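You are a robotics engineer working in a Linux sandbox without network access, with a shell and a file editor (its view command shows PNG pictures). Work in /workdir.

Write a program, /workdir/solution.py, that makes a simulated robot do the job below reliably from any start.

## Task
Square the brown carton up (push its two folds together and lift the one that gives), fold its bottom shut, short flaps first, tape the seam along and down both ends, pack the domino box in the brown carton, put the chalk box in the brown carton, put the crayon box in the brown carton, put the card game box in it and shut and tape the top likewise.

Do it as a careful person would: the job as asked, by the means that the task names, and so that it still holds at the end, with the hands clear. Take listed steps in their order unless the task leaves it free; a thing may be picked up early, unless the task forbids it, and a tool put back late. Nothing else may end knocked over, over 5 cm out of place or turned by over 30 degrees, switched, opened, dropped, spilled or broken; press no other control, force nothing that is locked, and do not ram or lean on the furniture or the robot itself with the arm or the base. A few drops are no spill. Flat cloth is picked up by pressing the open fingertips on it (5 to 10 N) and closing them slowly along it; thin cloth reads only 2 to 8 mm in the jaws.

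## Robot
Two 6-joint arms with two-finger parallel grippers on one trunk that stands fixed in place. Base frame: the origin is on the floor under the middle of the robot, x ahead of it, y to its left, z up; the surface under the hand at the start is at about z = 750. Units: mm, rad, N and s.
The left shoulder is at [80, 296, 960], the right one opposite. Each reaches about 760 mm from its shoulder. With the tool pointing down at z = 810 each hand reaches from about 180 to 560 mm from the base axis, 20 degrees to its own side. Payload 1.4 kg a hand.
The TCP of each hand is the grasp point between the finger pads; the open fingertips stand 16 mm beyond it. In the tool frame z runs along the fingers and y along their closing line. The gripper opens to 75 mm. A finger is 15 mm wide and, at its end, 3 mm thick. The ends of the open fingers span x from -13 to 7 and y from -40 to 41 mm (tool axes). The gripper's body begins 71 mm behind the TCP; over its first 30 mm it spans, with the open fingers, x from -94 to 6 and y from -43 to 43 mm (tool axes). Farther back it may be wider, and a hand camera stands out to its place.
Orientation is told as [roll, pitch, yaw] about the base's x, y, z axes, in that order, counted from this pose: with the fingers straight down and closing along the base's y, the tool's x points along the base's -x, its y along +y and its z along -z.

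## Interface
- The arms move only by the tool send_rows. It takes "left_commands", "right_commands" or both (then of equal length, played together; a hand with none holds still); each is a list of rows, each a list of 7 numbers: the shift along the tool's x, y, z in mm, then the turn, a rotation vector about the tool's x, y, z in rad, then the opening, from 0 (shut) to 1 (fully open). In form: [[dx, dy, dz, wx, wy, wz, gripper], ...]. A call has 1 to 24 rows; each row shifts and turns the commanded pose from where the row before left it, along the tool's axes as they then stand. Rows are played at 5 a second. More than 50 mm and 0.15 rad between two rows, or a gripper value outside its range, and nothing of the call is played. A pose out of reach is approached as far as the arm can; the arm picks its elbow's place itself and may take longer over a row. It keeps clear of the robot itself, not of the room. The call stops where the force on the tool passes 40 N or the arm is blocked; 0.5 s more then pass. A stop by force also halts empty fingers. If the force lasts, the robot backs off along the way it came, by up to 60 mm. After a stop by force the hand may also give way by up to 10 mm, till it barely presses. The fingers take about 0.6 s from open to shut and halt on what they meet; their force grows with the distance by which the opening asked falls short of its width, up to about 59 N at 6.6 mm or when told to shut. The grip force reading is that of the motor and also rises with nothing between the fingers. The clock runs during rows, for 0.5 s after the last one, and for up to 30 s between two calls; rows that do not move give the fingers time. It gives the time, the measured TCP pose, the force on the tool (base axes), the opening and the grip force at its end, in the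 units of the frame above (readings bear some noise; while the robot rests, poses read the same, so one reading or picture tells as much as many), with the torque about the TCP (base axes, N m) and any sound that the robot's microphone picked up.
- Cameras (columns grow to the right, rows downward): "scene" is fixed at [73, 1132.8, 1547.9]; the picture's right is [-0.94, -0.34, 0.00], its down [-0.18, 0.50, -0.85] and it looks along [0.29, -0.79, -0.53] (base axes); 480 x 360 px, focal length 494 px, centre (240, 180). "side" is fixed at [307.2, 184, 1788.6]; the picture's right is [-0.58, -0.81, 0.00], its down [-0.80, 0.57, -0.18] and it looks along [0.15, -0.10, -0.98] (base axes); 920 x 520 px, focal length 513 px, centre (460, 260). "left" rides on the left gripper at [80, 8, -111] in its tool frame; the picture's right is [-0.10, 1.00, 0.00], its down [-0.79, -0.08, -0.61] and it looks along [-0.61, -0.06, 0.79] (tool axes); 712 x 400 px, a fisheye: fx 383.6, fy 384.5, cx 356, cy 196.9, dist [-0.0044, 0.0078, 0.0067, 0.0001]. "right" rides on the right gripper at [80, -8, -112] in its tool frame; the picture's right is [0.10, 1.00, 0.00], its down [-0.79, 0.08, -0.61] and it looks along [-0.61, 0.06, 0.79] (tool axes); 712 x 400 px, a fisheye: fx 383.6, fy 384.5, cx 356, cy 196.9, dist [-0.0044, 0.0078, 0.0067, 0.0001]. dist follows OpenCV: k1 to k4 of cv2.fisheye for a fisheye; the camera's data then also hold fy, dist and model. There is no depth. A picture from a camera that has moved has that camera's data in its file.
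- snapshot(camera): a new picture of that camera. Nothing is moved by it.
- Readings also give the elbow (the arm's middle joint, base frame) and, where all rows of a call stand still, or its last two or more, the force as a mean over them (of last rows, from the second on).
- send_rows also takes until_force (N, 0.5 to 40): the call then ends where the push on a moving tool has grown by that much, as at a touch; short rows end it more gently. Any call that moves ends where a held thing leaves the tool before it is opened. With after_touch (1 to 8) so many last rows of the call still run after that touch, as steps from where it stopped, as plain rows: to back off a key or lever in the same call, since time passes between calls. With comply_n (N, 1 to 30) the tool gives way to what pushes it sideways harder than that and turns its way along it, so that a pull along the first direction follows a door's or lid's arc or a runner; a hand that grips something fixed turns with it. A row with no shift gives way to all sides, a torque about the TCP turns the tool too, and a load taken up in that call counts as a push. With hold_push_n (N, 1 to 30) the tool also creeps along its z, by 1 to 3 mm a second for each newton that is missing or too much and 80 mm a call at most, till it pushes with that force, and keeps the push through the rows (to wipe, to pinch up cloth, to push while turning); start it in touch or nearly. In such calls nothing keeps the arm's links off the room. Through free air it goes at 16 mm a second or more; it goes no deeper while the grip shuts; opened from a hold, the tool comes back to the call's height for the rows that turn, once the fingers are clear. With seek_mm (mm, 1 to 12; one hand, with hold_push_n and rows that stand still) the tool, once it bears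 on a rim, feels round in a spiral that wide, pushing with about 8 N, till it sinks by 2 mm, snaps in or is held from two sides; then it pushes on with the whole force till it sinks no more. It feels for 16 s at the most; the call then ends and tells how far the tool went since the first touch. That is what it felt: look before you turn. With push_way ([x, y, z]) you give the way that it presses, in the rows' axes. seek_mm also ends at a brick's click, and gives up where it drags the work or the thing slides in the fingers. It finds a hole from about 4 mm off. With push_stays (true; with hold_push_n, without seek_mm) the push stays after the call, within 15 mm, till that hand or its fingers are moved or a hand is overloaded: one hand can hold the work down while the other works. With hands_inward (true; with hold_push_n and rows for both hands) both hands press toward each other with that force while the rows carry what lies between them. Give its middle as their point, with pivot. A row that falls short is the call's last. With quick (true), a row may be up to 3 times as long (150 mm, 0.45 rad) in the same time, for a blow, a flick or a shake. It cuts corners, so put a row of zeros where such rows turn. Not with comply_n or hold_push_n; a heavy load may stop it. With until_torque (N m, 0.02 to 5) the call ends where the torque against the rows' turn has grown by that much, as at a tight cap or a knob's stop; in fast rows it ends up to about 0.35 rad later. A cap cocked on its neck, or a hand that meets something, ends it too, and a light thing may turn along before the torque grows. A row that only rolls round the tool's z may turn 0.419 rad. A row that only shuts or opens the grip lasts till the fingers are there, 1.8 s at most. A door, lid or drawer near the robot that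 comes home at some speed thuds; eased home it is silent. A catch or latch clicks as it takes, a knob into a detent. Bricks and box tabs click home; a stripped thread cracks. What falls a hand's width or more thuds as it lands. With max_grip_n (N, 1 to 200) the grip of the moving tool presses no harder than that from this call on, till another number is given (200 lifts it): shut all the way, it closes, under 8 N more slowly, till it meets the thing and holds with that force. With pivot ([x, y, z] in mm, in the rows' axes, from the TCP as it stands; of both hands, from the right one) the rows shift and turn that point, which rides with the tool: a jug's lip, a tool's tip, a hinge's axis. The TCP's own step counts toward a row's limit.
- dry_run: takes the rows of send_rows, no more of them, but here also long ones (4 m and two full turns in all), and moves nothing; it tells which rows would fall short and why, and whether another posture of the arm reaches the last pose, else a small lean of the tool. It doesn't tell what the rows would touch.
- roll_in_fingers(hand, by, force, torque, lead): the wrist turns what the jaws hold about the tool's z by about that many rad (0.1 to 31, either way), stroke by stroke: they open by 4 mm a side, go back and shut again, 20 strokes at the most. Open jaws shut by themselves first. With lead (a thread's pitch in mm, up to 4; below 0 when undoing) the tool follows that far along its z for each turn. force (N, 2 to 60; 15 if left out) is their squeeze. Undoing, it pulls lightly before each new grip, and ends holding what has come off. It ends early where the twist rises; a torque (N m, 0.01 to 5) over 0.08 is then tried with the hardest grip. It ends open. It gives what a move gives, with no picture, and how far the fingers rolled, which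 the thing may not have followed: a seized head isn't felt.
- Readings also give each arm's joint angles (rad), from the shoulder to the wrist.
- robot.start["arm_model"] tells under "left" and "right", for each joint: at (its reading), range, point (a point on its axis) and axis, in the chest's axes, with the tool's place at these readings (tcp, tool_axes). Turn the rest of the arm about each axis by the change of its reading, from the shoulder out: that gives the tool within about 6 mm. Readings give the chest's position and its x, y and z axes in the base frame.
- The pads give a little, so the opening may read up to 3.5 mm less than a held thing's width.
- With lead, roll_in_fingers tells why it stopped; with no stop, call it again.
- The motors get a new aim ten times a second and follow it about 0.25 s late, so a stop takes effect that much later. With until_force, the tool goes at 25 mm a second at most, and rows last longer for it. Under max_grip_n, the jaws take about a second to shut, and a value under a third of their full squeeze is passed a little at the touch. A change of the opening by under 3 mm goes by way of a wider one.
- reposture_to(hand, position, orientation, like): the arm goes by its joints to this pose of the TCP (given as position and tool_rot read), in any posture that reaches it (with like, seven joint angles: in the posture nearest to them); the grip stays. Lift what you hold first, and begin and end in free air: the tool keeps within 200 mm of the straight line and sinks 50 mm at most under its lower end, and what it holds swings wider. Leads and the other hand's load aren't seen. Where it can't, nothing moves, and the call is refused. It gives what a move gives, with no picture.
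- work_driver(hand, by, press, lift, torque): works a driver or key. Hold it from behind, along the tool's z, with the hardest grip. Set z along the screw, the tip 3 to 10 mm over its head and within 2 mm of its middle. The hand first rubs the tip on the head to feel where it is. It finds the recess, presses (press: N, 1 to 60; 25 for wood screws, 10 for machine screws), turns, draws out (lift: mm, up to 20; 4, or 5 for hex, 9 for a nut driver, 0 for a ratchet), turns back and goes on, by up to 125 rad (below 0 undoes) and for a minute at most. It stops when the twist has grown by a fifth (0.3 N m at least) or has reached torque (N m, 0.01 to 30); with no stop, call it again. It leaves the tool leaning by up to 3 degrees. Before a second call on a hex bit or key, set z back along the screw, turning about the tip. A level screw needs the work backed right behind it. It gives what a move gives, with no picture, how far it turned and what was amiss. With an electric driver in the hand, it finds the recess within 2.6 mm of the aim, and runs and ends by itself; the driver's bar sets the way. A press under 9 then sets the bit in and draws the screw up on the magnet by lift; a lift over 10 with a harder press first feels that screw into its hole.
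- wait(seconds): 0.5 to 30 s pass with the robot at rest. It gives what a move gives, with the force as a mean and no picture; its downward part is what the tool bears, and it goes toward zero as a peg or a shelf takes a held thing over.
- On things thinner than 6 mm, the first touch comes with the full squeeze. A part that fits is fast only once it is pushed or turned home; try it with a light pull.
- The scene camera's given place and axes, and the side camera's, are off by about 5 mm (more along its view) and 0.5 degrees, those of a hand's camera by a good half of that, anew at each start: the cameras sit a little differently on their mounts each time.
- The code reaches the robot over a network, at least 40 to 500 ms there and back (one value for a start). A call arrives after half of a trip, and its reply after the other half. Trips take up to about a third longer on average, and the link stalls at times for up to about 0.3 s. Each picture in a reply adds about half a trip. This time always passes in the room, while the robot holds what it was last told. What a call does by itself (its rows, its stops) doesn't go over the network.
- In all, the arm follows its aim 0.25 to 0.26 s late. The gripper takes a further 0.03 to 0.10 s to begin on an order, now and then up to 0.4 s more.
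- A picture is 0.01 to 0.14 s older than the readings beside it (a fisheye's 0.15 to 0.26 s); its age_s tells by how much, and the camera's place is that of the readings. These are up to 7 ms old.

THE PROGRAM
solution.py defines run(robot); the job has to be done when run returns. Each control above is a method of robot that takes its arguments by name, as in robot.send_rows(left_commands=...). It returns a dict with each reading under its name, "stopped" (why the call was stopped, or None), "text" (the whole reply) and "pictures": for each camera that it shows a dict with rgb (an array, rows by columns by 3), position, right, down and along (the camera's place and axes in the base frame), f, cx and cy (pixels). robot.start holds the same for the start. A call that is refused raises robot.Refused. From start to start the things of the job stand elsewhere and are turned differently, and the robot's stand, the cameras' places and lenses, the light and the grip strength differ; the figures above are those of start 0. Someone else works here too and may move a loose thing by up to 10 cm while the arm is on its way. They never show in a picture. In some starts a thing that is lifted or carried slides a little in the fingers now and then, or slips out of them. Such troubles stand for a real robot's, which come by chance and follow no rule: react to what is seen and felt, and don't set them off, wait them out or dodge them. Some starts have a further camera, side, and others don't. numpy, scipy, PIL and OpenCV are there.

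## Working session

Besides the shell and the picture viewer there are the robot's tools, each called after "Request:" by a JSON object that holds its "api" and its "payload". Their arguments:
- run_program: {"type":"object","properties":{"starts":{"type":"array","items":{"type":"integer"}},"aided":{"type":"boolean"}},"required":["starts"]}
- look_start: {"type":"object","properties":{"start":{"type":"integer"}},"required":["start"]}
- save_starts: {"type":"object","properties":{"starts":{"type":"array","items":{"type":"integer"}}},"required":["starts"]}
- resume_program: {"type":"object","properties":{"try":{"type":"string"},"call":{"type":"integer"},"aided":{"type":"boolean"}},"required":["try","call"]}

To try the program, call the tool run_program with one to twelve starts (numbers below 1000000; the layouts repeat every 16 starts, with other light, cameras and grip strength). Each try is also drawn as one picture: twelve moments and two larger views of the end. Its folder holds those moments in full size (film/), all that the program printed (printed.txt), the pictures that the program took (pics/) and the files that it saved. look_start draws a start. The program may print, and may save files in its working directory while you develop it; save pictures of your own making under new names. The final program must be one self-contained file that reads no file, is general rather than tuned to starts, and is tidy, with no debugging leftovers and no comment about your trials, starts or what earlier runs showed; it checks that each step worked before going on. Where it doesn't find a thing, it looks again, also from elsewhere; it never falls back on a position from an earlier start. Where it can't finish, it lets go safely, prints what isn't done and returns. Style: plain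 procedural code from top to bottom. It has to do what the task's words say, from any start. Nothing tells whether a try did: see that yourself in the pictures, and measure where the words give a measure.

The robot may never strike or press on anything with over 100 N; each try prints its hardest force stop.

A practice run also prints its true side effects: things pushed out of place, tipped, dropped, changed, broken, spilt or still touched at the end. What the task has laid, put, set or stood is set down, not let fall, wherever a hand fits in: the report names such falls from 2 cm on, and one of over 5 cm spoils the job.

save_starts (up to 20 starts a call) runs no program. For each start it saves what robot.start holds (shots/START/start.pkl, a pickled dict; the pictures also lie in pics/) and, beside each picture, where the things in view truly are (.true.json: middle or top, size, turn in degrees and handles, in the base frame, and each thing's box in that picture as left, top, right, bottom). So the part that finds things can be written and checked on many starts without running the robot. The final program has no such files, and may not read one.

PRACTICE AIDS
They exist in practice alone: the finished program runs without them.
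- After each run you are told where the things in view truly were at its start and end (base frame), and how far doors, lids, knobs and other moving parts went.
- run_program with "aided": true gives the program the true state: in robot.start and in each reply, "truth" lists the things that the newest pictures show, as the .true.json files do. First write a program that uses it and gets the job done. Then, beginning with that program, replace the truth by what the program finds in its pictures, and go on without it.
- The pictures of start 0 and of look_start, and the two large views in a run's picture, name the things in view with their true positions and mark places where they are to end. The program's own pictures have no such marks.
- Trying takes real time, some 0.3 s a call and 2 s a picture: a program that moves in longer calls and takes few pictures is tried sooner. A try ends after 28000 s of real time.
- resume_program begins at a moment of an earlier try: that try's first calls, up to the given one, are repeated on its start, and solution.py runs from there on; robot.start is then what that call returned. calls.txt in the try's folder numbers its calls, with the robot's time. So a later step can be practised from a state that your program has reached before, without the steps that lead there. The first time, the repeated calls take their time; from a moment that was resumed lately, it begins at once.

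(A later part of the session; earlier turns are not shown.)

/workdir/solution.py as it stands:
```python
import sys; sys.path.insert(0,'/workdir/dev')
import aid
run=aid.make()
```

```bash
cd /workdir && ls && ls dev src runs | head -120 && wc -l src/* dev/aid.py dev/fake2.py && cat src/a_motion.py
```

```text
dev
pics
runs
shots
solution.py
src
start0
v
dev:
__pycache__
aid.py
cam.py
crop.py
e1.py
fake.py
fake2.py
fk.sh
hand.py
kin.py
last.sh
lay.py
lib.py
mont.py
p.sh
s1.py
s10.py
s11.py
s12.py
s13.py
s2.py
s3.py
s4.py
s5.py
s6.py
s7.py
s8.py
s9.py
steps.py

runs:
002_start0
003_start10
004_start14
005_start14
006_start14
007_start14
008_start14
008_start3
009_start3
010_start3
011_start3
012_start14
013_start14
014_start14
015_start14
016_start14
017_start14
018_start14
019_start14
020_start14
021_start14
022_start14
023_start14
024_start14
025_start14
026_start14
027_start14
028_start14
029_start14
030_start14
031_start14
032_start14
033_start14
034_start14
036_start14
036_start9
037_start14
037_start9
038_start1
038_start14
038_start5
038_start8
038_start9
039_start24
039_start40
039_start56
039_start72
039_start8
039_start88

src:
a_motion.py
c_steps.py
  367 src/a_motion.py
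  707 src/c_steps.py
  114 dev/aid.py
   64 dev/fake2.py
 1252 total
"""Squares up a flat carton, tapes its bottom, packs four boxes in it and tapes its top.

Lengths are in mm, forces in N and angles in degrees, apart from joint angles (rad).
An aim is (position, axes, opening, force): a pose of a hand and the force it is to exert there.
"""
from math import acos, asin, atan2, cos, degrees, hypot, pi, radians, sin

import cv2
import numpy as np
from scipy.spatial.transform import Rotation

ZERO = np.zeros(3)
UP = np.array([0., 0., 1.])
HANDS = ('left', 'right')
SIDE = {'left': 1, 'right': -1}

ARM_BASE = {'left': np.array([60., 300., 960.]), 'right': np.array([60., -300., 960.])}
JOINT_LOW = np.array([-2.58, -1.536, 0.035, -1.536, -1.536, -2.059])
JOINT_HIGH = np.array([2.58, 2.059, 3.054, 1.536, 1.536, 2.059])
JOINT_STIFFNESS = np.array([80., 80., 80., 10., 10., 10.])
WRIST_TO_TCP = np.array([44., 0., 166.3])
HAND_OUTLINE = np.array([(x, y, z) for x in (-94, -44, 6) for y in (-43, 43) for z in (-71, -101)]
                        + [(40, 0, -117), (98, 0, -122), (82, 0, -103), (-80, 0, -170), (-10, 0, -170),
                           (-44, 0, -235), (0, 40, 16), (0, -40, 16), (-20, 0, -30)], float)
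BEAM = (np.array([40., 0., 0.]), 0., (240., 840.), 885.)

BOARD_TOP = 759.
BOARD_SIZE = (400., 880.)
LENGTH, WIDTH, HEIGHT, FLAP = 203.4, 143.4, 94., 70.
BOTTOM_UP_Z, UPRIGHT_Z = BOARD_TOP + 121, BOARD_TOP + 52.3
WORK_HEADING = 140.
CREASE_TIME = 8.
CLAMP_FORCE = 6.
BOX_GRIP = 30.
BOXES = {'domino box': (115., 46., 36.), 'chalk box': (85., 45., 30.),
         'crayon box': (95., 50., 28.), 'card game box': (82., 54., 24.)}

GUN_HUB = np.array([-110., 57.5, 0.])
GUN_HANDLE = np.array([-195., 32., -3.])
GUN_OUTLINE = np.array([(x, y, z) for x, y in ((12, 0), (-12, 35), (-60, 80), (-110, 112), (-110, 0), (-290, 32))
                        for z in (-25, 25)], float)
GUN_LYING_Z = BOARD_TOP + 27

arms = {}
world = {}


class Trouble(Exception):
    """A step could not be carried through."""


# ---------------------------------------------------------------- geometry

def vec(*parts):
    return np.array(parts, float)


def unit(v):
    return v / np.linalg.norm(v)


def flat(v):
    return vec(v[0], v[1], 0)


def bearing(v):
    return degrees(atan2(v[1], v[0]))


def heading(angle):
    return vec(cos(radians(angle)), sin(radians(angle)), 0)


def wrapped(angle, period=360.):
    return (angle + period / 2) % period - period / 2


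def about_x(angle):
    c, s = cos(radians(angle)), sin(radians(angle))
    return np.array([[1, 0, 0], [0, c, -s], [0, s, c]])


def about_y(angle):
    c, s = cos(radians(angle)), sin(radians(angle))
    return np.array([[c, 0, s], [0, 1, 0], [-s, 0, c]])


def about_z(angle):
    c, s = cos(radians(angle)), sin(radians(angle))
    return np.array([[c, -s, 0], [s, c, 0], [0, 0, 1]])


def about(axis, angle):
    return Rotation.from_rotvec(axis * radians(angle)).as_matrix()


def turn_between(a, b):
    return Rotation.from_matrix(a.T @ b).as_rotvec()


def blend(a, b, share):
    return a @ Rotation.from_rotvec(turn_between(a, b) * share).as_matrix()


def axes(z, x):
    z = unit(z)
    x = unit(x - z * (x @ z))
    return np.column_stack([x, np.cross(z, x), z])


def block(low, high):
    return np.array([(x, y, z) for x in (low[0], high[0]) for y in (low[1], high[1]) for z in (low[2], high[2])], float)


def leaning(way, lean):
    """Tool axes that point down and by lean toward way, with the camera on the low side."""
    return axes(way * sin(radians(lean)) - UP * cos(radians(lean)), -way - UP * 0.5)


def fingertip(point, tool, opening=0., force=ZERO, edge=-3.):
    """The aim that puts the fingers' ends, at x = edge, on a point."""
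    return point - tool @ vec(edge, 0, 16), tool, opening, force


def shifted(aim, shift):
    return aim[0] + shift, aim[1], aim[2], ZERO


def backed(aim, distance):
    return shifted(aim, -aim[1][:, 2] * distance)


# ---------------------------------------------------------------- arm model

def arm_chain(hand, joints):
    """Pose of the tool, and each joint's axis and a point on it."""
    j = np.degrees(joints)
    turret = about_z(j[0])
    shoulder = ARM_BASE[hand] + turret[:, 0] * 20
    elbow = shoulder + (turret @ about_y(j[1]))[:, 2] * 264
    fore = elbow + turret @ about_y(j[1] + j[2]) @ vec(-60, 0, 245)
    pitched = turret @ about_y(j[1] + j[2] + j[3])
    wrist = fore + pitched[:, 2] * 74
    tool = pitched @ about_x(j[4]) @ about_z(j[5])
    hinges = [(UP, ARM_BASE[hand]), (turret[:, 1], shoulder), (turret[:, 1], elbow), (turret[:, 1], fore),
              (pitched[:, 0], wrist), (tool[:, 2], wrist)]
    return wrist + tool @ WRIST_TO_TCP, tool, hinges


def arm_joints(hand, position, tool):
    """Joint angles for a pose and their margin to the limits; below 0 it is out of reach."""
    wrist = position - tool @ WRIST_TO_TCP - ARM_BASE[hand]
    local = about_z(-bearing(wrist)) @ tool
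    sway = -asin(min(1., max(-1., local[1, 2])))
    pitch = atan2(local[0, 2], local[2, 2])
    rest = (about_y(degrees(pitch)) @ about_x(degrees(sway))).T @ local
    out, high = hypot(wrist[0], wrist[1]) - 20 - 74 * sin(pitch), wrist[2] - 74 * cos(pitch)
    upper, fore = 264., hypot(245, 60)
    stretch = (out ** 2 + high ** 2 - upper ** 2 - fore ** 2) / (2 * upper * fore)
    bend = acos(min(1., max(-1., stretch)))
    shoulder = atan2(out, high) - atan2(fore * sin(bend), upper + fore * cos(bend))
    elbow = bend + atan2(60, 245)
    joints = vec(radians(bearing(wrist)), shoulder, elbow, wrapped(pitch - shoulder - elbow, 2 * pi), sway,
                 atan2(rest[1, 0], rest[0, 0]))
    return joints, min((joints - JOINT_LOW).min(), (JOINT_HIGH - joints).min(), bend - 0.15 - max(0., stretch - 1))


def margin(hand, aim):
    return arm_joints(hand, aim[0], aim[1])[1]


def within_reach(hand, aim, axis=None):
    """The aim, tilted outward about the fingers' ends by as little as the arm needs."""
    tip = aim[0] + aim[1][:, 2] * 16
    if axis is None:
        axis = np.cross(unit(flat(tip - ARM_BASE[hand])), UP)
    for tilt in range(0, 60, 3):
        tool = about(axis, tilt) @ aim[1]
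        tilted = (tip - tool[:, 2] * 16, tool, aim[2], aim[3])
        if margin(hand, tilted) > 0.2:
            return tilted
    return aim


def sprung_pose(hand, aim):
    """The pose to command so that the soft joints give the aim's force and carry the hand's load."""
    position, tool, _, force = aim
    load = arms['load'][hand]
    if load is None and not force.any():
        return position, tool
    torque = ZERO
    if load is not None:
        weight, centre, contact = load
        torque = np.cross(tool @ centre, UP * weight) + np.cross(tool @ contact, force)
        force = force + UP * weight
    joints = arm_joints(hand, position, tool)[0]
    efforts = [axis @ (np.cross(position - point, force) + torque) / 1000 for axis, point in arm_chain(hand, joints)[2]]
    return arm_chain(hand, joints + np.array(efforts) / JOINT_STIFFNESS)[:2]


# ---------------------------------------------------------------- moving

def pose(hand):
    reply = arms['reply']
    tool = Rotation.from_euler('xyz', reply[hand + '_tool_rot']).as_matrix() @ np.diag([-1., 1., -1.])
    return np.array(reply[hand + '_position'], float), tool


def tip_position(hand):
    position, tool = pose(hand)
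    return position + tool @ vec(-3, 0, 16)


def jaw_width(hand):
    return arms['reply'][hand + '_gripper_width']


def take_reply(reply):
    arms['reply'] = reply
    arms['heard'] += ' '.join(line for line in reply['text'].split('\n') if line.startswith('heard'))


def accept_pose(hand, opening):
    arms['sent'][hand] = pose(hand)
    arms['aim'][hand] = (*pose(hand), opening, ZERO)


def move(step=30., rest=0, turn=0.12, grip_force=None, **ways):
    """Lead the named hands together through their lists of aims, in rows of at most step mm."""
    rows = {hand: [arms['aim'][hand]] for hand in ways}
    for leg in range(max(len(way) for way in ways.values())):
        spans = {hand: (rows[hand][-1], way[min(leg, len(way) - 1)]) for hand, way in ways.items()}
        count = 1
        for hand, (a, b) in spans.items():
            start, end = sprung_pose(hand, a), sprung_pose(hand, b)
            count = max(count, int(np.linalg.norm(end[0] - start[0]) / step + 0.999),
                        int(np.linalg.norm(turn_between(start[1], end[1])) / turn + 0.999))
        for hand, (a, b) in spans.items():
            opening = a[2] if b[2] is None else b[2]
            rows[hand] += [(a[0] + (b[0] - a[0]) * k, blend(a[1], b[1], k), opening, a[3] + (b[3] - a[3]) * k)
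                           for k in np.arange(1, count + 1) / count]
    for hand in ways:
        rows[hand] = rows[hand][1:] + [rows[hand][-1]] * rest
        if min(margin(hand, aim) for aim in rows[hand]) < -0.12:
            raise Trouble(f'the {hand} hand cannot reach')
    commands = {hand: rows_to_commands(hand, rows[hand]) for hand in ways}
    for first in range(0, len(next(iter(rows.values()))), 24):
        call = {hand + '_commands': [command for command, _ in commands[hand][first:first + 24]] for hand in ways}
        if grip_force:
            call['max_grip_n'] = grip_force
        for hand in ways:
            arms['aim'][hand] = rows[hand][first:first + 24][-1]
            arms['sent'][hand] = commands[hand][first:first + 24][-1][1]
        take_reply(arms['robot'].send_rows(**call))
        if arms['reply']['stopped']:
            for hand in ways:
                accept_pose(hand, arms['aim'][hand][2])
            raise Trouble(arms['reply']['stopped'])


def rows_to_commands(hand, rows):
    commands = []
    position, tool = arms['sent'][hand]
    for aim in rows:
        target = sprung_pose(hand, aim)
        shift, turn = tool.T @ (target[0] - position), turn_between(tool, target[1])
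        shift *= min(1., 49.5 / (np.linalg.norm(shift) + 1e-9))
        turn *= min(1., 0.149 / (np.linalg.norm(turn) + 1e-9))
        position, tool = position + tool @ shift, tool @ Rotation.from_rotvec(turn).as_matrix()
        commands.append(([*map(float, shift), *map(float, turn), float(aim[2])], (position, tool)))
    return commands


def distance_to_block(points, centre, yaw, size, top):
    """How far each point lies outside an upright block; below 0 it is inside."""
    local = (points - flat(centre)) @ about_z(yaw)
    beyond = np.stack([abs(local[..., 0]) - size[0] / 2, abs(local[..., 1]) - size[1] / 2, local[..., 2] - top], -1)
    return np.linalg.norm(np.maximum(beyond, 0), axis=-1) + np.minimum(beyond.max(axis=-1), 0)


def hand_points(hand, position, tool):
    return position + np.vstack([HAND_OUTLINE, *arms['held'][hand]]) @ tool.T


def curve(controls, shares):
    a, b, c, d = controls
    return [a * (1 - k) ** 3 + 3 * b * k * (1 - k) ** 2 + 3 * c * k * k * (1 - k) + d * k ** 3 for k in shares]


def free_way(hand, goal, other_way):
    """Control points, in joint angles, of a way to an aim that bows up or aside as far as the obstacles need."""
    a, d = arm_joints(hand, *arms['aim'][hand][:2])[0], arm_joints(hand, *goal[:2])[0]
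    shares = np.linspace(0, 1, 16)
    other = HANDS[hand == 'left']
    others = np.array([hand_points(other, *arm_chain(other, joints)[:2]) for joints in curve(other_way, shares)])

    def cost(controls):
        way = curve(controls, shares)
        points = np.array([hand_points(hand, *arm_chain(hand, joints)[:2]) for joints in way])
        rooms = [distance_to_block(points, *obstacle).min(axis=1) for obstacle in (BEAM, world['bulk'])]
        rooms.append(points[..., 2].min(axis=1) - BOARD_TOP - 60)
        rooms.append(np.linalg.norm(points[:, :, None] - others[:, None], axis=3).min(axis=(1, 2)) - 40)
        return (np.maximum(0, 40 - np.array(rooms)) ** 2).sum() + 60 * np.linalg.norm(np.diff(way, axis=0), axis=1).sum()

    def options(joints, toward):
        plain = joints + (toward - joints) / 3
        bows = [vec(turn, -rise, -rise * bend, rise * (1 + bend) * keep, 0, 0) for turn in (0, 0.4, -0.4)
                for rise, bend, keep in ((0, 0, 0), (0.4, 0, 1), (0.3, 1, 0.5), (0.7, 0.3, 0.7))]
        return [plain] + [np.clip(joints + bow, JOINT_LOW + 0.05, JOINT_HIGH - 0.05) for bow in bows[1:]]

    controls = [a, options(a, d)[0], options(d, a)[0], d]
    for _ in range(2):
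        controls = min(([a, b, controls[2], d] for b in options(a, d)), key=cost)
        controls = min(([a, controls[1], c, d] for c in options(d, a)), key=cost)
    return controls


def swing(**goals):
    """Take the named hands to their aims by the joints, through free air."""
    ways = {}
    for hand in HANDS:
        goal = goals.get(hand, arms['aim'][hand])
        if hand in goals and margin(hand, goal) < 0:
            raise Trouble(f'the {hand} hand cannot reach')
        ways[hand] = np.linspace(arm_joints(hand, *arms['aim'][hand][:2])[0], arm_joints(hand, *goal[:2])[0], 4)
    fine = np.linspace(0, 1, 60)
    effort = 1e-6
    for hand, goal in goals.items():
        ways[hand] = free_way(hand, goal, ways[HANDS[hand == 'left']])
        poses = [arm_chain(hand, joints)[:2] for joints in curve(ways[hand], fine)]
        effort = np.maximum(effort, [max(np.linalg.norm(b[0] - a[0]) / 42, np.linalg.norm(turn_between(a[1], b[1])) / 0.135)
                                     for a, b in zip(poses, poses[1:])])
    done = np.concatenate([[0], np.cumsum(effort)])
    shares = np.interp(np.linspace(0, done[-1], int(done[-1]) + 2)[1:], done, fine)
    move(step=48, turn=0.147, **{hand: [(*arm_chain(hand, joints)[:2], goal[2], ZERO) for joints in curve(ways[hand], shares)]
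                                 for hand, goal in goals.items()})


def settle(hand, aim, slack=2.):
    """Work off the joints' friction until the hand stands at the aim; gives the offset that it took."""
    offset = arms['aim'][hand][0] - aim[0]
    for _ in range(3):
        error = aim[0] - pose(hand)[0]
        if np.linalg.norm(error) < slack or np.linalg.norm(offset + error) > 20:
            break
        offset = offset + error
        move(**{hand: [shifted(aim, offset)]})
    return offset


def set_jaws(hand, opening, force=None):
    position, tool, _, push = arms['aim'][hand]
    move(rest=1, grip_force=force, **{hand: [(position, tool, opening, push)]})


def dwell(seconds):
    take_reply(arms['robot'].wait(seconds=seconds))


def watch_aim(hand, spot):
    """A raised pose, clear of the work, from which the hand's camera overlooks a spot."""
    joints = vec(radians(bearing(spot - ARM_BASE[hand])), -0.15, 1.4, 1.45, 0, 0)
    return (*arm_chain(hand, joints)[:2], 1., ZERO)


def withdraw(*hands):
    swing(**{hand: watch_aim(hand, world['spot']) for hand in hands})
```

```bash
cd /workdir && cat src/c_steps.py
```

```text
# ---------------------------------------------------------------- loose boxes

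def outline(centre, yaw, size, spacing=15.):
    xs = np.linspace(-size[0] / 2, size[0] / 2, int(size[0] / spacing) + 2)
    ys = np.linspace(-size[1] / 2, size[1] / 2, int(size[1] / spacing) + 2)
    return flat(centre) + np.array([(x, y, 0) for x in xs for y in ys]) @ about_z(yaw).T


def gap(points, area):
    """How far the nearest of the points lies outside a rectangle (centre, yaw, size)."""
    centre, yaw, size = area
    beyond = np.abs((points - centre) @ about_z(yaw))[:, :2] - np.array(size[:2]) / 2
    return (np.linalg.norm(np.maximum(beyond, 0), axis=1) + np.minimum(beyond.max(axis=1), 0)).min()


def on_board(points):
    centre, yaw = world['board']
    return (np.array(BOARD_SIZE) / 2 - np.abs((points - centre) @ about_z(yaw))[:, :2]).min()


def box_areas(but=None):
    return [(*world['boxes'][name], BOXES[name]) for name in world['boxes'] if name != but]


def gun_areas(hub, yaw):
    turn = about_z(yaw)
    return [(hub, yaw, (112, 112)), (hub + turn @ vec(80, -42, 0), yaw - 25, (95, 55)),
            (hub + turn @ vec(-115, -25, 0), yaw, (135, 30))]


def work_areas():
    return [(world['spot'], WORK_HEADING, (290, 230)), (world['spot'], WORK_HEADING, (350, 110))]


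def box_tool(yaw, pitch=0., tilt=0.):
    """Tool axes over a box, with the camera toward yaw and lowered by pitch."""
    return about_z(yaw) @ about_x(tilt) @ about_y(pitch) @ np.diag([1., -1., -1.])


def box_grip(name, centre, yaw, pitch, tilt, along):
    return (flat(centre) + heading(yaw) * along + UP * (BOARD_TOP + BOXES[name][2] - 2),
            box_tool(yaw, pitch, tilt), 1., ZERO)


def grip_room(name, aim):
    """Free room round the open hand at a box."""
    tips = aim[0] + np.array([(x, y, 0) for x in (-30, 7) for y in (-44, 44)]) @ aim[1].T
    room = min(gap(tips, area) for area in box_areas(name) + gun_areas(*world['gun']))
    hand = aim[0] + HAND_OUTLINE @ aim[1].T
    return min(room, distance_to_block(hand, *world['bulk']).min() - 12, distance_to_block(hand, *BEAM).min() - 14)


def choose_grip(name, along, hands=HANDS):
    """The hand and attitude (yaw, pitch, tilt) that take a box most squarely, or None."""
    centre, yaw = world['boxes'][name]
    choices = []
    for hand in hands:
        for way in (yaw, yaw + 180):
            for pitch in (0, 8, -8, 16):
                for tilt in (0, 6, -6, 12, -12):
                    aim = box_grip(name, centre, way, pitch, tilt, along)
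                    if margin(hand, aim) > 0.12 and grip_room(name, aim) > 0:
                        cost = abs(pitch) + 2 * abs(tilt) + np.linalg.norm(flat(centre - ARM_BASE[hand])) / 10
                        choices.append((cost - 10 * min(margin(hand, aim), 0.4), hand, (way, pitch, tilt)))
    return min(choices)[1:] if choices else None


def hover(hand, aim, height):
    return within_reach(hand, shifted(aim, UP * height))


def approach(hand, aim, height):
    swing(**{hand: hover(hand, aim, height + 30)})
    move(rest=1, **{hand: [hover(hand, aim, height)]})


def lift_away(hand):
    move(step=40, **{hand: [hover(hand, arms['aim'][hand], 80)]})


def drag_box(name):
    """Draw a box that cannot be gripped where it lies toward one of the arms."""
    centre, yaw = world['boxes'][name]
    points = outline(centre, yaw, BOXES[name])
    others = box_areas(name) + gun_areas(*world['gun'])
    if world['carton'] is not None:
        others.append((*world['carton'], (LENGTH + 20, WIDTH + 20)))
    choices = []
    for hand in HANDS:
        distance = np.linalg.norm(flat(centre - ARM_BASE[hand]))
        for skew in (0, 20, -20, 40, -40, 60, -60):
            way = heading(bearing(ARM_BASE[hand] - centre) + skew)
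            travel = max(60., distance - 490)
            behind = flat(centre) + way * (((points - centre) @ way).min() - 20) + UP * (BOARD_TOP + 8)
            tool = leaning(-way, 12)
            start = within_reach(hand, fingertip(behind, tool, 0.45))
            end = within_reach(hand, fingertip(behind + way * (travel + 20), tool, 0.45))
            room = min(gap(points + way * travel * k, area) for area in others for k in (0.5, 1))
            room = min(room, on_board(flat(centre)[None] + way * travel) - 30)
            if min(margin(hand, start), margin(hand, end)) > 0.1:
                choices.append((distance + abs(skew) - 5 * min(room, 15), hand, start, end))
    if not choices:
        raise Trouble(f'the {name} is out of reach')
    _, hand, start, end = min(choices, key=lambda choice: choice[0])
    approach(hand, start, 70)
    move(step=15, **{hand: [start]})
    move(step=12, rest=1, **{hand: [end]})
    lift_away(hand)
    withdraw(hand)


def pick_box(name, along, hands=HANDS):
    """Grip a box at a distance along it from its middle and lift it; gives the hand and the grip's attitude."""
    for _ in range(6):
        find_box(name)
        choice = choose_grip(name, along, hands) or choose_grip(name, along)
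        if choice is None:
            drag_box(name)
            continue
        hand, (way, pitch, tilt) = choice
        expected = world['boxes'][name][0]
        approach(hand, box_grip(name, expected, way, pitch, tilt, along), 100)
        if see_box(name, hand) and np.linalg.norm(world['boxes'][name][0] - expected) < 30:
            centre, yaw = world['boxes'][name]
            way += wrapped(yaw - way, 180)
            aim = box_grip(name, centre, way, pitch, tilt, along)
            if margin(hand, aim) > 0:
                above = hover(hand, aim, 42)
                move(**{hand: [above]})
                move(step=15, rest=1, **{hand: [shifted(aim, flat(settle(hand, above)))]})
                set_jaws(hand, 0., BOX_GRIP)
                move(step=20, **{hand: [hover(hand, (*aim[:2], 0., ZERO), 55)]})
                if holds_box(name, hand):
                    length, width, height = BOXES[name]
                    arms['held'][hand] = block((-along - length / 2, -width / 2, 0), (length / 2 - along, width / 2, height))
                    return hand, (way, pitch, tilt)
                move(step=15, **{hand: [(*aim[:2], 0., ZERO)]} if jaw_width(hand) > 5 else {hand: [above]})
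                set_jaws(hand, 1.)
        lift_away(hand)
        withdraw(hand)
    raise Trouble(f'the {name} could not be gripped')


def holds_box(name, hand):
    return -6 < jaw_width(hand) - BOXES[name][1] < 4


def move_box_clear(name, areas):
    """Set a box down on the nearest free place of the board outside the areas."""
    hand, (way, pitch, _) = pick_box(name, 0.)
    start = world['boxes'][name][0]
    taken = areas + box_areas(name) + gun_areas(*world['gun'])
    choices = []
    for centre in outline(*world['board'], BOARD_SIZE, 25.):
        for yaw in (bearing(ARM_BASE[hand] - centre), way):
            points = outline(centre, yaw, BOXES[name], 30.)
            if on_board(points) > 5 and margin(hand, box_grip(name, centre, yaw, pitch, 0, 0)) > 0.2:
                room = min(gap(points, area) for area in taken)
                choices.append((np.linalg.norm(flat(centre - start)) - 15 * min(room, 25), tuple(centre), yaw))
    _, centre, yaw = min(choices)
    aim = (*box_grip(name, vec(*centre), yaw, pitch, 0, 0)[:2], 0., ZERO)
    approach(hand, aim, 60)
    move(step=15, rest=1, **{hand: [shifted(aim, -UP * 2)]})
    set_jaws(hand, 1.)
    arms['held'][hand] = []
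    world['boxes'][name] = vec(*centre), yaw
    lift_away(hand)
    withdraw(hand)


def clear_areas(areas, also_taken=()):
    for name in list(world['boxes']):
        if min(gap(outline(*world['boxes'][name], BOXES[name]), area) for area in areas) < 0:
            move_box_clear(name, areas + list(also_taken))


# ---------------------------------------------------------------- squaring up

def fold_areas():
    """Where the fingers come down beside the flat carton's two folds."""
    centre, yaw, _ = world['tube']
    turn = about_z(yaw)
    return [(centre + turn @ vec(0, 130, 0), yaw, (70, 60)), (centre + turn @ vec(45, 190, 0), yaw, (110, 80)),
            (centre + turn @ vec(20, -262, 0), yaw, (90, 44))]


def corner_offset(angle):
    """From the right-hand fold on the board to the corner that rises, in the lying carton's axes."""
    return vec(0, -140 * cos(radians(angle)), 140 * sin(radians(angle)))


def at_left_fold(turn, point, force=ZERO, lean=48.):
    tool = turn @ about_x(-lean) @ np.diag([-1., 1., -1.])
    return within_reach('left', fingertip(point, tool, 0., turn @ force), -turn[:, 1])


def at_right_fold(turn, point, force=ZERO, risen=0.):
    tool = turn @ axes(vec(0.05 + 0.35 * risen, 0.09, -1), vec(-1, 0, 0))
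    return within_reach('right', fingertip(point, tool, 0., turn @ force), -turn[:, 1])


def left_fold():
    centre, yaw, _ = world['tube']
    return about_z(yaw), flat(centre) + UP * BOARD_TOP + heading(yaw + 90) * 100


def felt(hand, point, way):
    """The point, moved along a way to where the hand's fingers are."""
    return point + way * ((tip_position(hand) - point) @ way)


def open_tube(lean):
    """Push the two folds together and lift the right one, which gives, until the walls stand."""
    turn, fold = left_fold()
    across = turn[:, 1]

    def left(point, force=ZERO):
        return at_left_fold(turn, point, force, lean)

    for _ in range(3):
        expected = fold
        swing(left=left(fold + across * 18 + UP * 110), right=at_right_fold(turn, fold - across * 358 + UP * 110))
        see_tube()
        turn, fold = left_fold()
        across = turn[:, 1]
        if np.linalg.norm(fold - expected) < 25:
            break
    corner = fold + turn @ (corner_offset(world['tube'][2]) - vec(0, 200, 0)) * vec(1, 1, 0)
    move(step=25, left=[left(fold + across * 18 + UP * z) for z in (50, 17)],
         right=[at_right_fold(turn, corner - across * 18 + UP * z) for z in (50, 17)])
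    move(step=3.5, left=[left(fold + across * 18 - UP * 5)], right=[at_right_fold(turn, corner - across * 18 - UP * 4)])
    move(step=6, rest=1, left=[left(fold + UP * 2, vec(0, -4, -2.5))], right=[at_right_fold(turn, corner + UP * 2, vec(0, 4, -1.5))])
    fold, corner = felt('left', fold, across), felt('right', corner, across)
    if abs((fold - corner) @ across - 342) > 16:
        move(left=[hover('left', left(fold + across * 18), 60)], right=[hover('right', at_right_fold(turn, corner - across * 18), 60)])
        return

    def raise_corner(stations, step, slide=ZERO):
        lefts, rights = [], []
        for angle, push in stations:
            way = unit(vec(0, 200, 0) - corner_offset(angle))
            lefts.append(left(fold + slide + UP * 2, vec(0, -push * way[1], 0 if slide.any() else -2)))
            rights.append(at_right_fold(turn, corner + slide + across * 140 + turn @ corner_offset(angle) + UP * (3 - angle / 8),
                                        way * push, min(1., angle / 70)))
        move(step=step, rest=1, left=lefts, right=rights)

    raise_corner(((0, 16), (4, 22), (5, 33)), 12)
    raise_corner(((9, 33),), 8)
    raise_corner(((15, 24), (22, 17), (30, 12), (42, 9)), 14)
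    if np.linalg.norm(tip_position('left') - tip_position('right')) < 331:
        slide = across * np.clip((world['spot'] + vec(0, 120, 0) - fold) @ across, -130, 0)
        if slide @ across < -15:
            raise_corner(((42, 9),), 14, slide)
        slide = felt('left', fold, across) - fold
        fold, corner = fold + slide, corner + slide
        raise_corner(((60, 6), (78, 5), (95, 4.5)), 14)
        fold = felt('left', fold, across)
    else:
        raise_corner(((22, 12), (3, 8)), 14)
        move(left=[left(fold + across * 18 + UP * 5)], right=[at_right_fold(turn, corner - across * 18 + UP * 5)])
        move(**{hand: [hover(hand, arms['aim'][hand], 60)] for hand in HANDS})
        return
    move(step=16, rest=1, left=[left(fold + UP * 2, vec(0, 0, -2))],
         right=[at_right_fold(turn, fold + turn @ corner_offset(angle) - UP * 8 - across * (200 + back), ZERO, 1.)
                for angle, back in ((70, 0), (50, 5), (35, 15), (20, 30))])
    move(left=[left(fold + across * 20 + UP * 50)], right=[hover('right', arms['aim']['right'], 70)])
    world['tube'] = fold - across * 100, world['tube'][1], 45.
    world['bulk'] = fold - across * 160, world['tube'][1], (242, 320), BOARD_TOP + 110


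def set_creases(most):
    """Fold the walls well past square, so that they stay square when they spring back."""
    turn, fold = left_fold()
    across, sprung = turn[:, 1], world['tube'][2]
    tool = turn @ axes(vec(0.25, 0.58, -1), vec(-1, 0, 0))

    def hook(angle, force=ZERO, up=0., back=0.):
        lead = fold + turn @ corner_offset(angle) + UP * (7 + up) + across * (36 - 200 - back)
        return within_reach('right', fingertip(lead - tool[:, 1] * 21.5, tool, 40 / 75, turn @ force), -tool[:, 1])

    def prop(out, up, force=ZERO):
        return at_left_fold(turn, fold + across * out + UP * up, force, 40.)

    swing(left=prop(20, 50), right=hook(sprung, up=50, back=15))
    move(left=[prop(14, 17)], right=[hook(sprung, up=25, back=15)])
    move(step=4, left=[prop(10, -3)], right=[hook(sprung, up=3, back=15)])
    move(step=12, rest=1, left=[prop(2, 2, vec(0, 0, -2))], right=[hook(sprung, up=3)])
    move(step=12, rest=1, left=[prop(0, 2, vec(0, -3, -2))],
         right=[hook(angle, vec(0, 2, 0), 2) for angle in np.arange(sprung + 12, 75, 15)]
         + [hook(max(80, sprung), vec(0, 3, -1)), hook(95, vec(0, 3, -6))])
    fold = felt('left', fold, across) - across * 2
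    move(step=20, rest=1, left=[prop(90, 75)], right=[hook(95, vec(0, 2, -6))])
    move(step=12, rest=1, right=[hook(angle, vec(0, 1.5, -6)) for angle in np.linspace(100, most, 4)])
    dwell(CREASE_TIME)
    move(step=12, rest=1, right=[hook(angle, -UP * push) for angle, push in ((120, 5), (112, 4), (95, 3))]
         + [hook(85, up=8, back=12), hook(75, up=30, back=25)])
    move(right=[hover('right', arms['aim']['right'], 50)])
    world['tube'] = fold - across * 100, world['tube'][1], 85.
    world['bulk'] = *world['tube'][:2], (242, 215), BOARD_TOP + 145


def square_up():
    leans, overs = [48, 53, 44, 50, 55, 46], [135, 142, 146]
    while world['tube'][2] < (80 if len(overs) > 1 else 74):
        if not leans or not overs:
            raise Trouble('the carton does not stay square')
        if world['tube'][2] < 15:
            open_tube(leans.pop(0))
        else:
            set_creases(overs.pop(0))
        withdraw(*HANDS)
        see_tube()


# ---------------------------------------------------------------- turning the carton over

def clamp_aim(hand, centre, turn, half, phase, force=0., out=0.):
    """A hand on its side of the carton: with a phase, on two fingers that turn with it, else on one point."""
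    outward = turn[:, 1] * SIDE[hand]
    point = centre + outward * (half + out)
    if phase is None:
        tool = leaning(heading(-92 * SIDE[hand]), 60) @ about_z(-60 * SIDE[hand])
        return fingertip(point, tool, 0., -outward * force)
< truncated lines 324-356 >
..., goal_yaw, np.ptp(corners, axis=0)[:0:-1], BOARD_TOP + np.ptp(corners[:, 0])
    withdraw(*HANDS)


def stand_bottom_up():
    centre, yaw, angle = world['tube']
    middle = flat(centre) + UP * (BOARD_TOP + 2) + about_z(yaw) @ corner_offset(angle) / 2
    tip_over(middle, yaw, WORK_HEADING - 90, block((-121, -103, -72), (121, 103, 72)), {'left': 60, 'right': None}, ZERO)
    see_carton(BOTTOM_UP_Z)


def turn_upright():
    centre, way = world['carton']
    phases = {'left': None, 'right': 52}
    tip_over(flat(centre) + UP * BOTTOM_UP_Z, way - 180, WORK_HEADING - 180, block((-103, -73, -121), (103, 73, 53)),
             phases, vec(0, 0, -10))
    see_carton_on_end()
    centre, way = world['carton']
    tip_over(flat(centre) + UP * (BOARD_TOP + 103.4), way - 180, WORK_HEADING - 180, block((-121, -73, -103), (53, 73, 103)),
             phases, vec(-15, 0, 0))
    see_carton(UPRIGHT_Z)


# ---------------------------------------------------------------- flaps

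def carton_axes(level):
    """The middle of the upper rim, the way along the seam toward the near end, and the way across it."""
    centre, way = world['carton']
    return flat(centre) + UP * (level + HEIGHT / 2), heading(way), heading(way - 90)


def on_flap(hinge, inward, angle, tool, force=0., off=0., edge=None):
    """Shut fingers on the outside of a flap that is folded in by an angle."""
    c, s = cos(radians(angle)), sin(radians(angle))
    normal = UP * s - inward * c
    edge = np.interp(angle, [30, 80], [-10, 4]) if edge is None else edge
    return fingertip(hinge + (UP * c + inward * s) * 55 + normal * (2 + off), tool, 0., -normal * force, edge)


def fold_short_flaps(level):
    """Fold both in against each other, then press each well past level so that it stays down."""
    rim, along, _ = carton_axes(level)
    near_hinge, far_hinge = rim + along * LENGTH / 2, rim - along * LENGTH / 2

    def near(angle, force=0., off=0.):
        return on_flap(near_hinge, -along, angle, leaning(-along, np.interp(angle, [0, 45, 90, 140], [55, 45, 33, 28])), force, off)

    def far(angle, force=0., off=0.):
        return within_reach('right', on_flap(far_hinge, along, angle, leaning(unit(flat(far_hinge - ARM_BASE['right'])), 25),
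                                             force, off + 2, -3.))

    def far_deep(angle, force=0., off=0.):
        return within_reach('left', on_flap(far_hinge, along, angle, leaning(-along, 28), force, off, 4.))

    swing(left=hover('left', near(0, off=35), 45), right=hover('right', far(0, off=35), 70))
    move(step=25, left=[near(0, off=25)], right=[far(0, off=25)])
    for angle, force in ((3, 2), (25, 5), (50, 5.5), (80, 5)):
        move(step=10, rest=1, left=[near(angle, force)], right=[far(angle, force)])
    move(step=15, left=[near(80, 4), near(90, 4)], right=[far(55, off=3), hover('right', far(55, off=3), 65)])
    withdraw('right')
    for press in (near, far_deep):
        if press is far_deep:
            move(left=[shifted(near(90), UP * 75), far_deep(50, off=35)])
            move(step=12, left=[far_deep(55), far_deep(75, 3), far_deep(90, 4)])
        move(step=12, rest=1, left=[press(angle, 5) for angle in (105, 122, 138)])
        dwell(CREASE_TIME)
        move(step=15, left=[press(115, 2), press(90, off=5)])
    move(step=40, left=[hover('left', far_deep(90), 100)])
    withdraw('left')


def fold_long_flaps(level):
    """Fold both shut and hold them a while; they spring back about halfway."""
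    rim, _, across = carton_axes(level)
    pointing = {'left': heading(265), 'right': across}

    def press(angle, force=0., off=0.):
        lean = np.interp(angle, [0, 90], [54, 50])
        return {hand: on_flap(rim + UP * 3.5 + across * SIDE[hand] * WIDTH / 2, -across * SIDE[hand], angle,
                              leaning(pointing[hand], lean), force, off) for hand in HANDS}

    def both(stations, **pace):
        move(**{hand: [station[hand] for station in stations] for hand in HANDS}, **pace)

    swing(**{hand: hover(hand, aim, 50) for hand, aim in press(0, off=50).items()})
    both([press(0, off=30)])
    for angle, force in ((5, 2), (20, 6), (35, 8), (50, 9), (65, 10), (80, 10), (92, 11)):
        both([press(angle, force)], step=10, rest=1)
    dwell(CREASE_TIME)
    both([press(70, 2), press(50, off=5), press(35, off=25)], step=15)
    world['bulk'] = *world['carton'], (LENGTH, WIDTH), rim[2] + 50
    withdraw(*HANDS)


def fold_flaps(level):
    for fold, pair, least in ((fold_short_flaps, 'short', 72), (fold_long_flaps, 'long', 38)):
        for _ in range(3):
            fold(level)
            see_carton(level)
            if min(world[pair]) > least:
                break
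        else:
            raise Trouble(f'the {pair} flaps do not stay folded')


# ---------------------------------------------------------------- tape gun

def gun_grip(second):
    """The hand's place in the gun's axes: camera toward the handle's end, or, for taping, toward the roller."""
    if second:
        return GUN_HANDLE, axes(vec(sin(radians(15)), 0, -cos(radians(15))), vec(1, 0, 0))
    return GUN_HANDLE, axes(-UP, vec(-1, 0, 0))


def gun_aim(roller, gun, second=True, opening=0., force=ZERO):
    place, tool = gun_grip(second)
    return roller + gun @ place, gun @ tool, opening, force


def lying_gun_aim(hub, yaw, second, opening=0.):
    return gun_aim(flat(hub) + UP * GUN_LYING_Z - about_z(yaw) @ GUN_HUB, about_z(yaw), second, opening)


def roller_position():
    position, tool = pose('right')
    place, grip = gun_grip(True)
    return position - tool @ grip.T @ place


def holds_gun():
    return 15 < jaw_width('right') < 30


def bear_gun(second):
    place, tool = gun_grip(second)
    arms['load']['right'] = 3.7, tool.T @ (vec(-115, 55, 0) - place), tool.T @ -place
    arms['held']['right'] = (GUN_OUTLINE - place) @ tool


def grip_gun(second):
    """Look at the lying gun from above, grip its handle and lift it a little."""
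    for _ in range(4):
        expected = world['gun'][0]
        approach('right', lying_gun_aim(*world['gun'], False, 1.), 120)
        if not see_gun():
            lift_away('right')
            find_gun()
        elif np.linalg.norm(world['gun'][0] - expected) < 30:
            aim = lying_gun_aim(*world['gun'], second, 0.75)
            if margin('right', aim) < 0:
                return False
            swing(right=backed(aim, 90))
            move(right=[backed(aim, 45)])
            move(step=15, rest=2, right=[shifted(aim, flat(settle('right', backed(aim, 45))) - UP * 2)])
            set_jaws('right', 0., 200)
            if holds_gun():
                bear_gun(second)
                move(step=15, rest=1, right=[shifted(lying_gun_aim(*world['gun'], second), UP * 45)])
                return True
            set_jaws('right', 0.75)
            move(right=[backed(aim, 90)])
    raise Trouble('the tape gun could not be gripped')


def lay_gun(hub, yaw, second):
    aim = lying_gun_aim(hub, yaw, second)
    move(step=20, turn=0.1, right=[shifted(aim, UP * 45)])
    move(step=8, rest=1, right=[shifted(aim, flat(settle('right', shifted(aim, UP * 45))))])
    arms['load']['right'], arms['held']['right'] = None, []
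    set_jaws('right', 0.)
    set_jaws('right', 0.75)
    move(right=[backed(arms['aim']['right'], 100)])
    world['gun'] = hub, yaw


def regrip_place():
    """A free place near the gun where it lies so turned that the hand can take it either way round."""
    hub, yaw = world['gun']
    taken = box_areas() + work_areas()
    choices = []
    for shift in outline(ZERO, 0, (200, 100), 20.):
        for turned in range(int(yaw), int(yaw) + 100, 5):
            if on_board((hub + shift)[None]) > 42 and min(
                    margin('right', lying_gun_aim(hub + shift, turned, second)) for second in (False, True)) > 0.2:
                points = np.vstack([outline(*area, 25.) for area in gun_areas(hub + shift, turned)])
                room = min(gap(points, area) for area in taken)
                choices.append((np.linalg.norm(shift) / 10 + (turned - yaw) / 3 - 2 * min(room, 25), tuple(hub + shift), turned))
    _, place, turned = min(choices)
    return vec(*place), turned


def take_gun():
    for _ in range(3):
        if margin('right', lying_gun_aim(*world['gun'], True)) > 0.05 and grip_gun(True):
            move(step=25, right=[shifted(arms['aim']['right'], UP * 90)])
            return
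        grip_gun(False)
        lay_gun(*regrip_place(), False)
    raise Trouble('the tape gun could not be taken for taping')


def put_gun_down():
    swing(right=shifted(lying_gun_aim(*world['gun'], True), UP * 110))
    lay_gun(*world['gun'], True)
    lift_away('right')
    withdraw('right')


def put_gun_back():
    grip_gun(False)
    lay_gun(*world['gun home'], False)
    lift_away('right')
    withdraw('right')


# ---------------------------------------------------------------- taping

def seam_aim(level, spot, height, pitch, push=0., press=0., offset=ZERO):
    """The roller at a spot along the seam and a height over it, pushing along the seam and pressing down."""
    rim, along, _ = carton_axes(level)
    c, s = cos(radians(pitch)), sin(radians(pitch))
    nose, back = -along * c - UP * s, UP * c - along * s
    return gun_aim(rim + along * spot + UP * (5.3 + height) + offset, np.column_stack([nose, back, np.cross(nose, back)]),
                   force=along * push - UP * press)


def astride_seam(level, up=0., force=ZERO):
    rim, along, _ = carton_axes(level)
    return fingertip(rim + along * 70 + UP * (5.2 + up), leaning(-along, 55), 0.9, force, 7.)


def beside_seam(level, up=0., force=ZERO):
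    rim, along, across = carton_axes(level)
    return fingertip(rim + across * 52 + UP * (5.2 + up), leaning(about_z(-45) @ -along, 48), 0., force, 7.)


def run_tape(level):
    """Roll one strip up the far end, along the seam and down the near end, and cut it."""
    ready = seam_aim(level, -150, 75, 80)
    move(rest=1, right=[ready])
    error = see_roller(level)
    rim, along, across = carton_axes(level)
    lane = [-across * (error @ across) - UP * error[2]]
    offset = [lane[0]]

    def roll(stations, hold, step):
        move(step=step, rest=1, right=[seam_aim(level, *station, offset=offset[0]) for station in stations], left=[hold])
        drift = (roller_position() - rim - lane[0]) @ across
        offset[0] = lane[0] + across * np.clip((offset[0] - lane[0]) @ across - 0.7 * drift, -15, 15)

    swing(left=astride_seam(level, 75))
    move(step=10, rest=1, left=[astride_seam(level, 30), astride_seam(level, 0, -UP * 18)])
    firm, against = astride_seam(level, 0, -UP * 18), astride_seam(level, 0, -UP * 18 - along * 4)
    roll([(-145, -52, 80)], firm, 25)
    roll([(-122, -52, 80)], firm, 10)
    roll([(-116, -52, 80, 6)], against, 8)
    roll([(-116, -25, 80, 6, -1)], against, 6)
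    roll([(-116, 0, 80, 6, -1)], against, 6)
    roll([(-118, 4, 80, 1), (-120, 42, 78)], firm, 8)
    roll([(-86, 42, 76)], firm, 8)
    roll([(-86, 18, 76)], firm, 6)
    roll([(-86, 12.5, 76, 0, 7)], firm, 6)
    roll([(-55, 12.5, 72, 1, 7)], firm, 6)
    move(step=15, left=[astride_seam(level, 30)])
    move(step=15, rest=1, left=[beside_seam(level, 30), beside_seam(level, 0, -UP * 15)])
    firm, against = beside_seam(level, 0, -UP * 15), beside_seam(level, 0, -UP * 20 + along * 4)
    for spot, pitch in ((-30, 66), (-5, 60), (20, 55), (45, 50), (70, 45), (95, 40)):
        roll([(spot, 12.5, pitch, 1, 7)], firm, 8)
    roll([(98, 18, 40), (132, 24, 38), (132, -8, 38)], firm, 8)
    roll([(116, -8, 38, -7)], against, 6)
    roll([(116, -30, 38, -7, 1)], against, 6)
    roll([(116, -52, 38, -7, 1)], against, 6)
    roll([(116, -52, 52, -3)], against, 6)
    roll([(145, -50, 50)], firm, 10)
    roll([(140, 60, 45)], firm, 20)
    move(left=[beside_seam(level, 20), backed(beside_seam(level, 20), 90)])
    move(right=[seam_aim(level, 0, 75, 60), ready])
    withdraw('left')


def tape_seam(level):
    take_gun()
    swing(right=seam_aim(level, -160, 75, 80))
    run_tape(level)
    see_carton(level)
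    put_gun_down()


# ---------------------------------------------------------------- packing

def slot_aims(name, hand, slot, floor, pitch):
    """The way of a held box from above the open carton down to its slot."""
    rim, along, _ = carton_axes(UPRIGHT_Z)
    length, _, height = BOXES[name]
    best = None
    for way in (world['carton'][1] + 90, world['carton'][1] - 90):
        def at(spot, z):
            tilt = 8 * spot / 60 * (heading(way - 90) @ along)
            return within_reach(hand, (flat(rim) + along * spot + heading(way) * 39 + UP * z, box_tool(way, 0, tilt), 0., ZERO))
        low = BOARD_TOP + 7 + floor + height - 2 + (length - 18) * sin(radians(max(0., pitch))) / 2
        aims = [at(slot / 4, z) for z in (1000, 940, 880)] + [at(slot / 2, 850), at(slot, max(low + 8, 828)), at(slot, low - 3)]
        score = min(margin(hand, aim) for aim in aims) + aims[-1][1][:, 2] @ -UP
        if best is None or score > best[0]:
            best = score, aims
    return best[1]


def pack_box(name, slot, floor):
    hand, (_, pitch, _) = pick_box(name, BOXES[name][0] / 2 - 18)
    aims = slot_aims(name, hand, slot, floor, pitch)
    lift_away(hand)
    swing(**{hand: aims[0]})
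    offset = flat(settle(hand, aims[0]))
    move(step=20, **{hand: [shifted(aim, offset) for aim in aims[1:3]]})
    offset = flat(settle(hand, aims[2]))
    move(step=10, rest=1, **{hand: [shifted(aim, offset) for aim in aims[3:]]})
    set_jaws(hand, (BOXES[name][1] + 9) / 75)
    opening = arms['aim'][hand][2]
    arms['held'][hand] = []
    move(step=20, **{hand: [(*shifted(aim, offset)[:2], opening, ZERO) for aim in
                            [shifted(aims[-1], UP * 25)] + aims[3::-1]]})
    del world['boxes'][name]
    withdraw(hand)
    see_carton(UPRIGHT_Z)


def pack():
    for name, slot, floor in (('domino box', 60, 0), ('chalk box', -60, 0), ('crayon box', 0, 0), ('card game box', 0, 28)):
        pack_box(name, slot, floor)


# ---------------------------------------------------------------- the job

def prepare():
    survey()
    board, yaw = world['board']
    world['spot'] = vec(max(378., board[0] - 95), np.clip(board[1] + 20, -20, 45), 0)
    world['gun home'] = world['gun']
    centre, yaw, _ = world['tube']
    clear_areas(work_areas() + fold_areas(), [(centre - about_z(yaw)[:, 1] * 70, yaw, (241, 340))])


def begin(robot):
    arms.update(robot=robot, reply=robot.start, heard='', sent={}, aim={}, load={hand: None for hand in HANDS},
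                held={hand: [] for hand in HANDS})
    for hand in HANDS:
        accept_pose(hand, min(1., jaw_width(hand) / 75))
    world.update(boxes={}, carton=None, bulk=BEAM)


STEPS = [prepare, square_up, stand_bottom_up, lambda: fold_flaps(BOTTOM_UP_Z), lambda: tape_seam(BOTTOM_UP_Z), turn_upright,
         pack, lambda: fold_flaps(UPRIGHT_Z), lambda: tape_seam(UPRIGHT_Z), put_gun_back]
```

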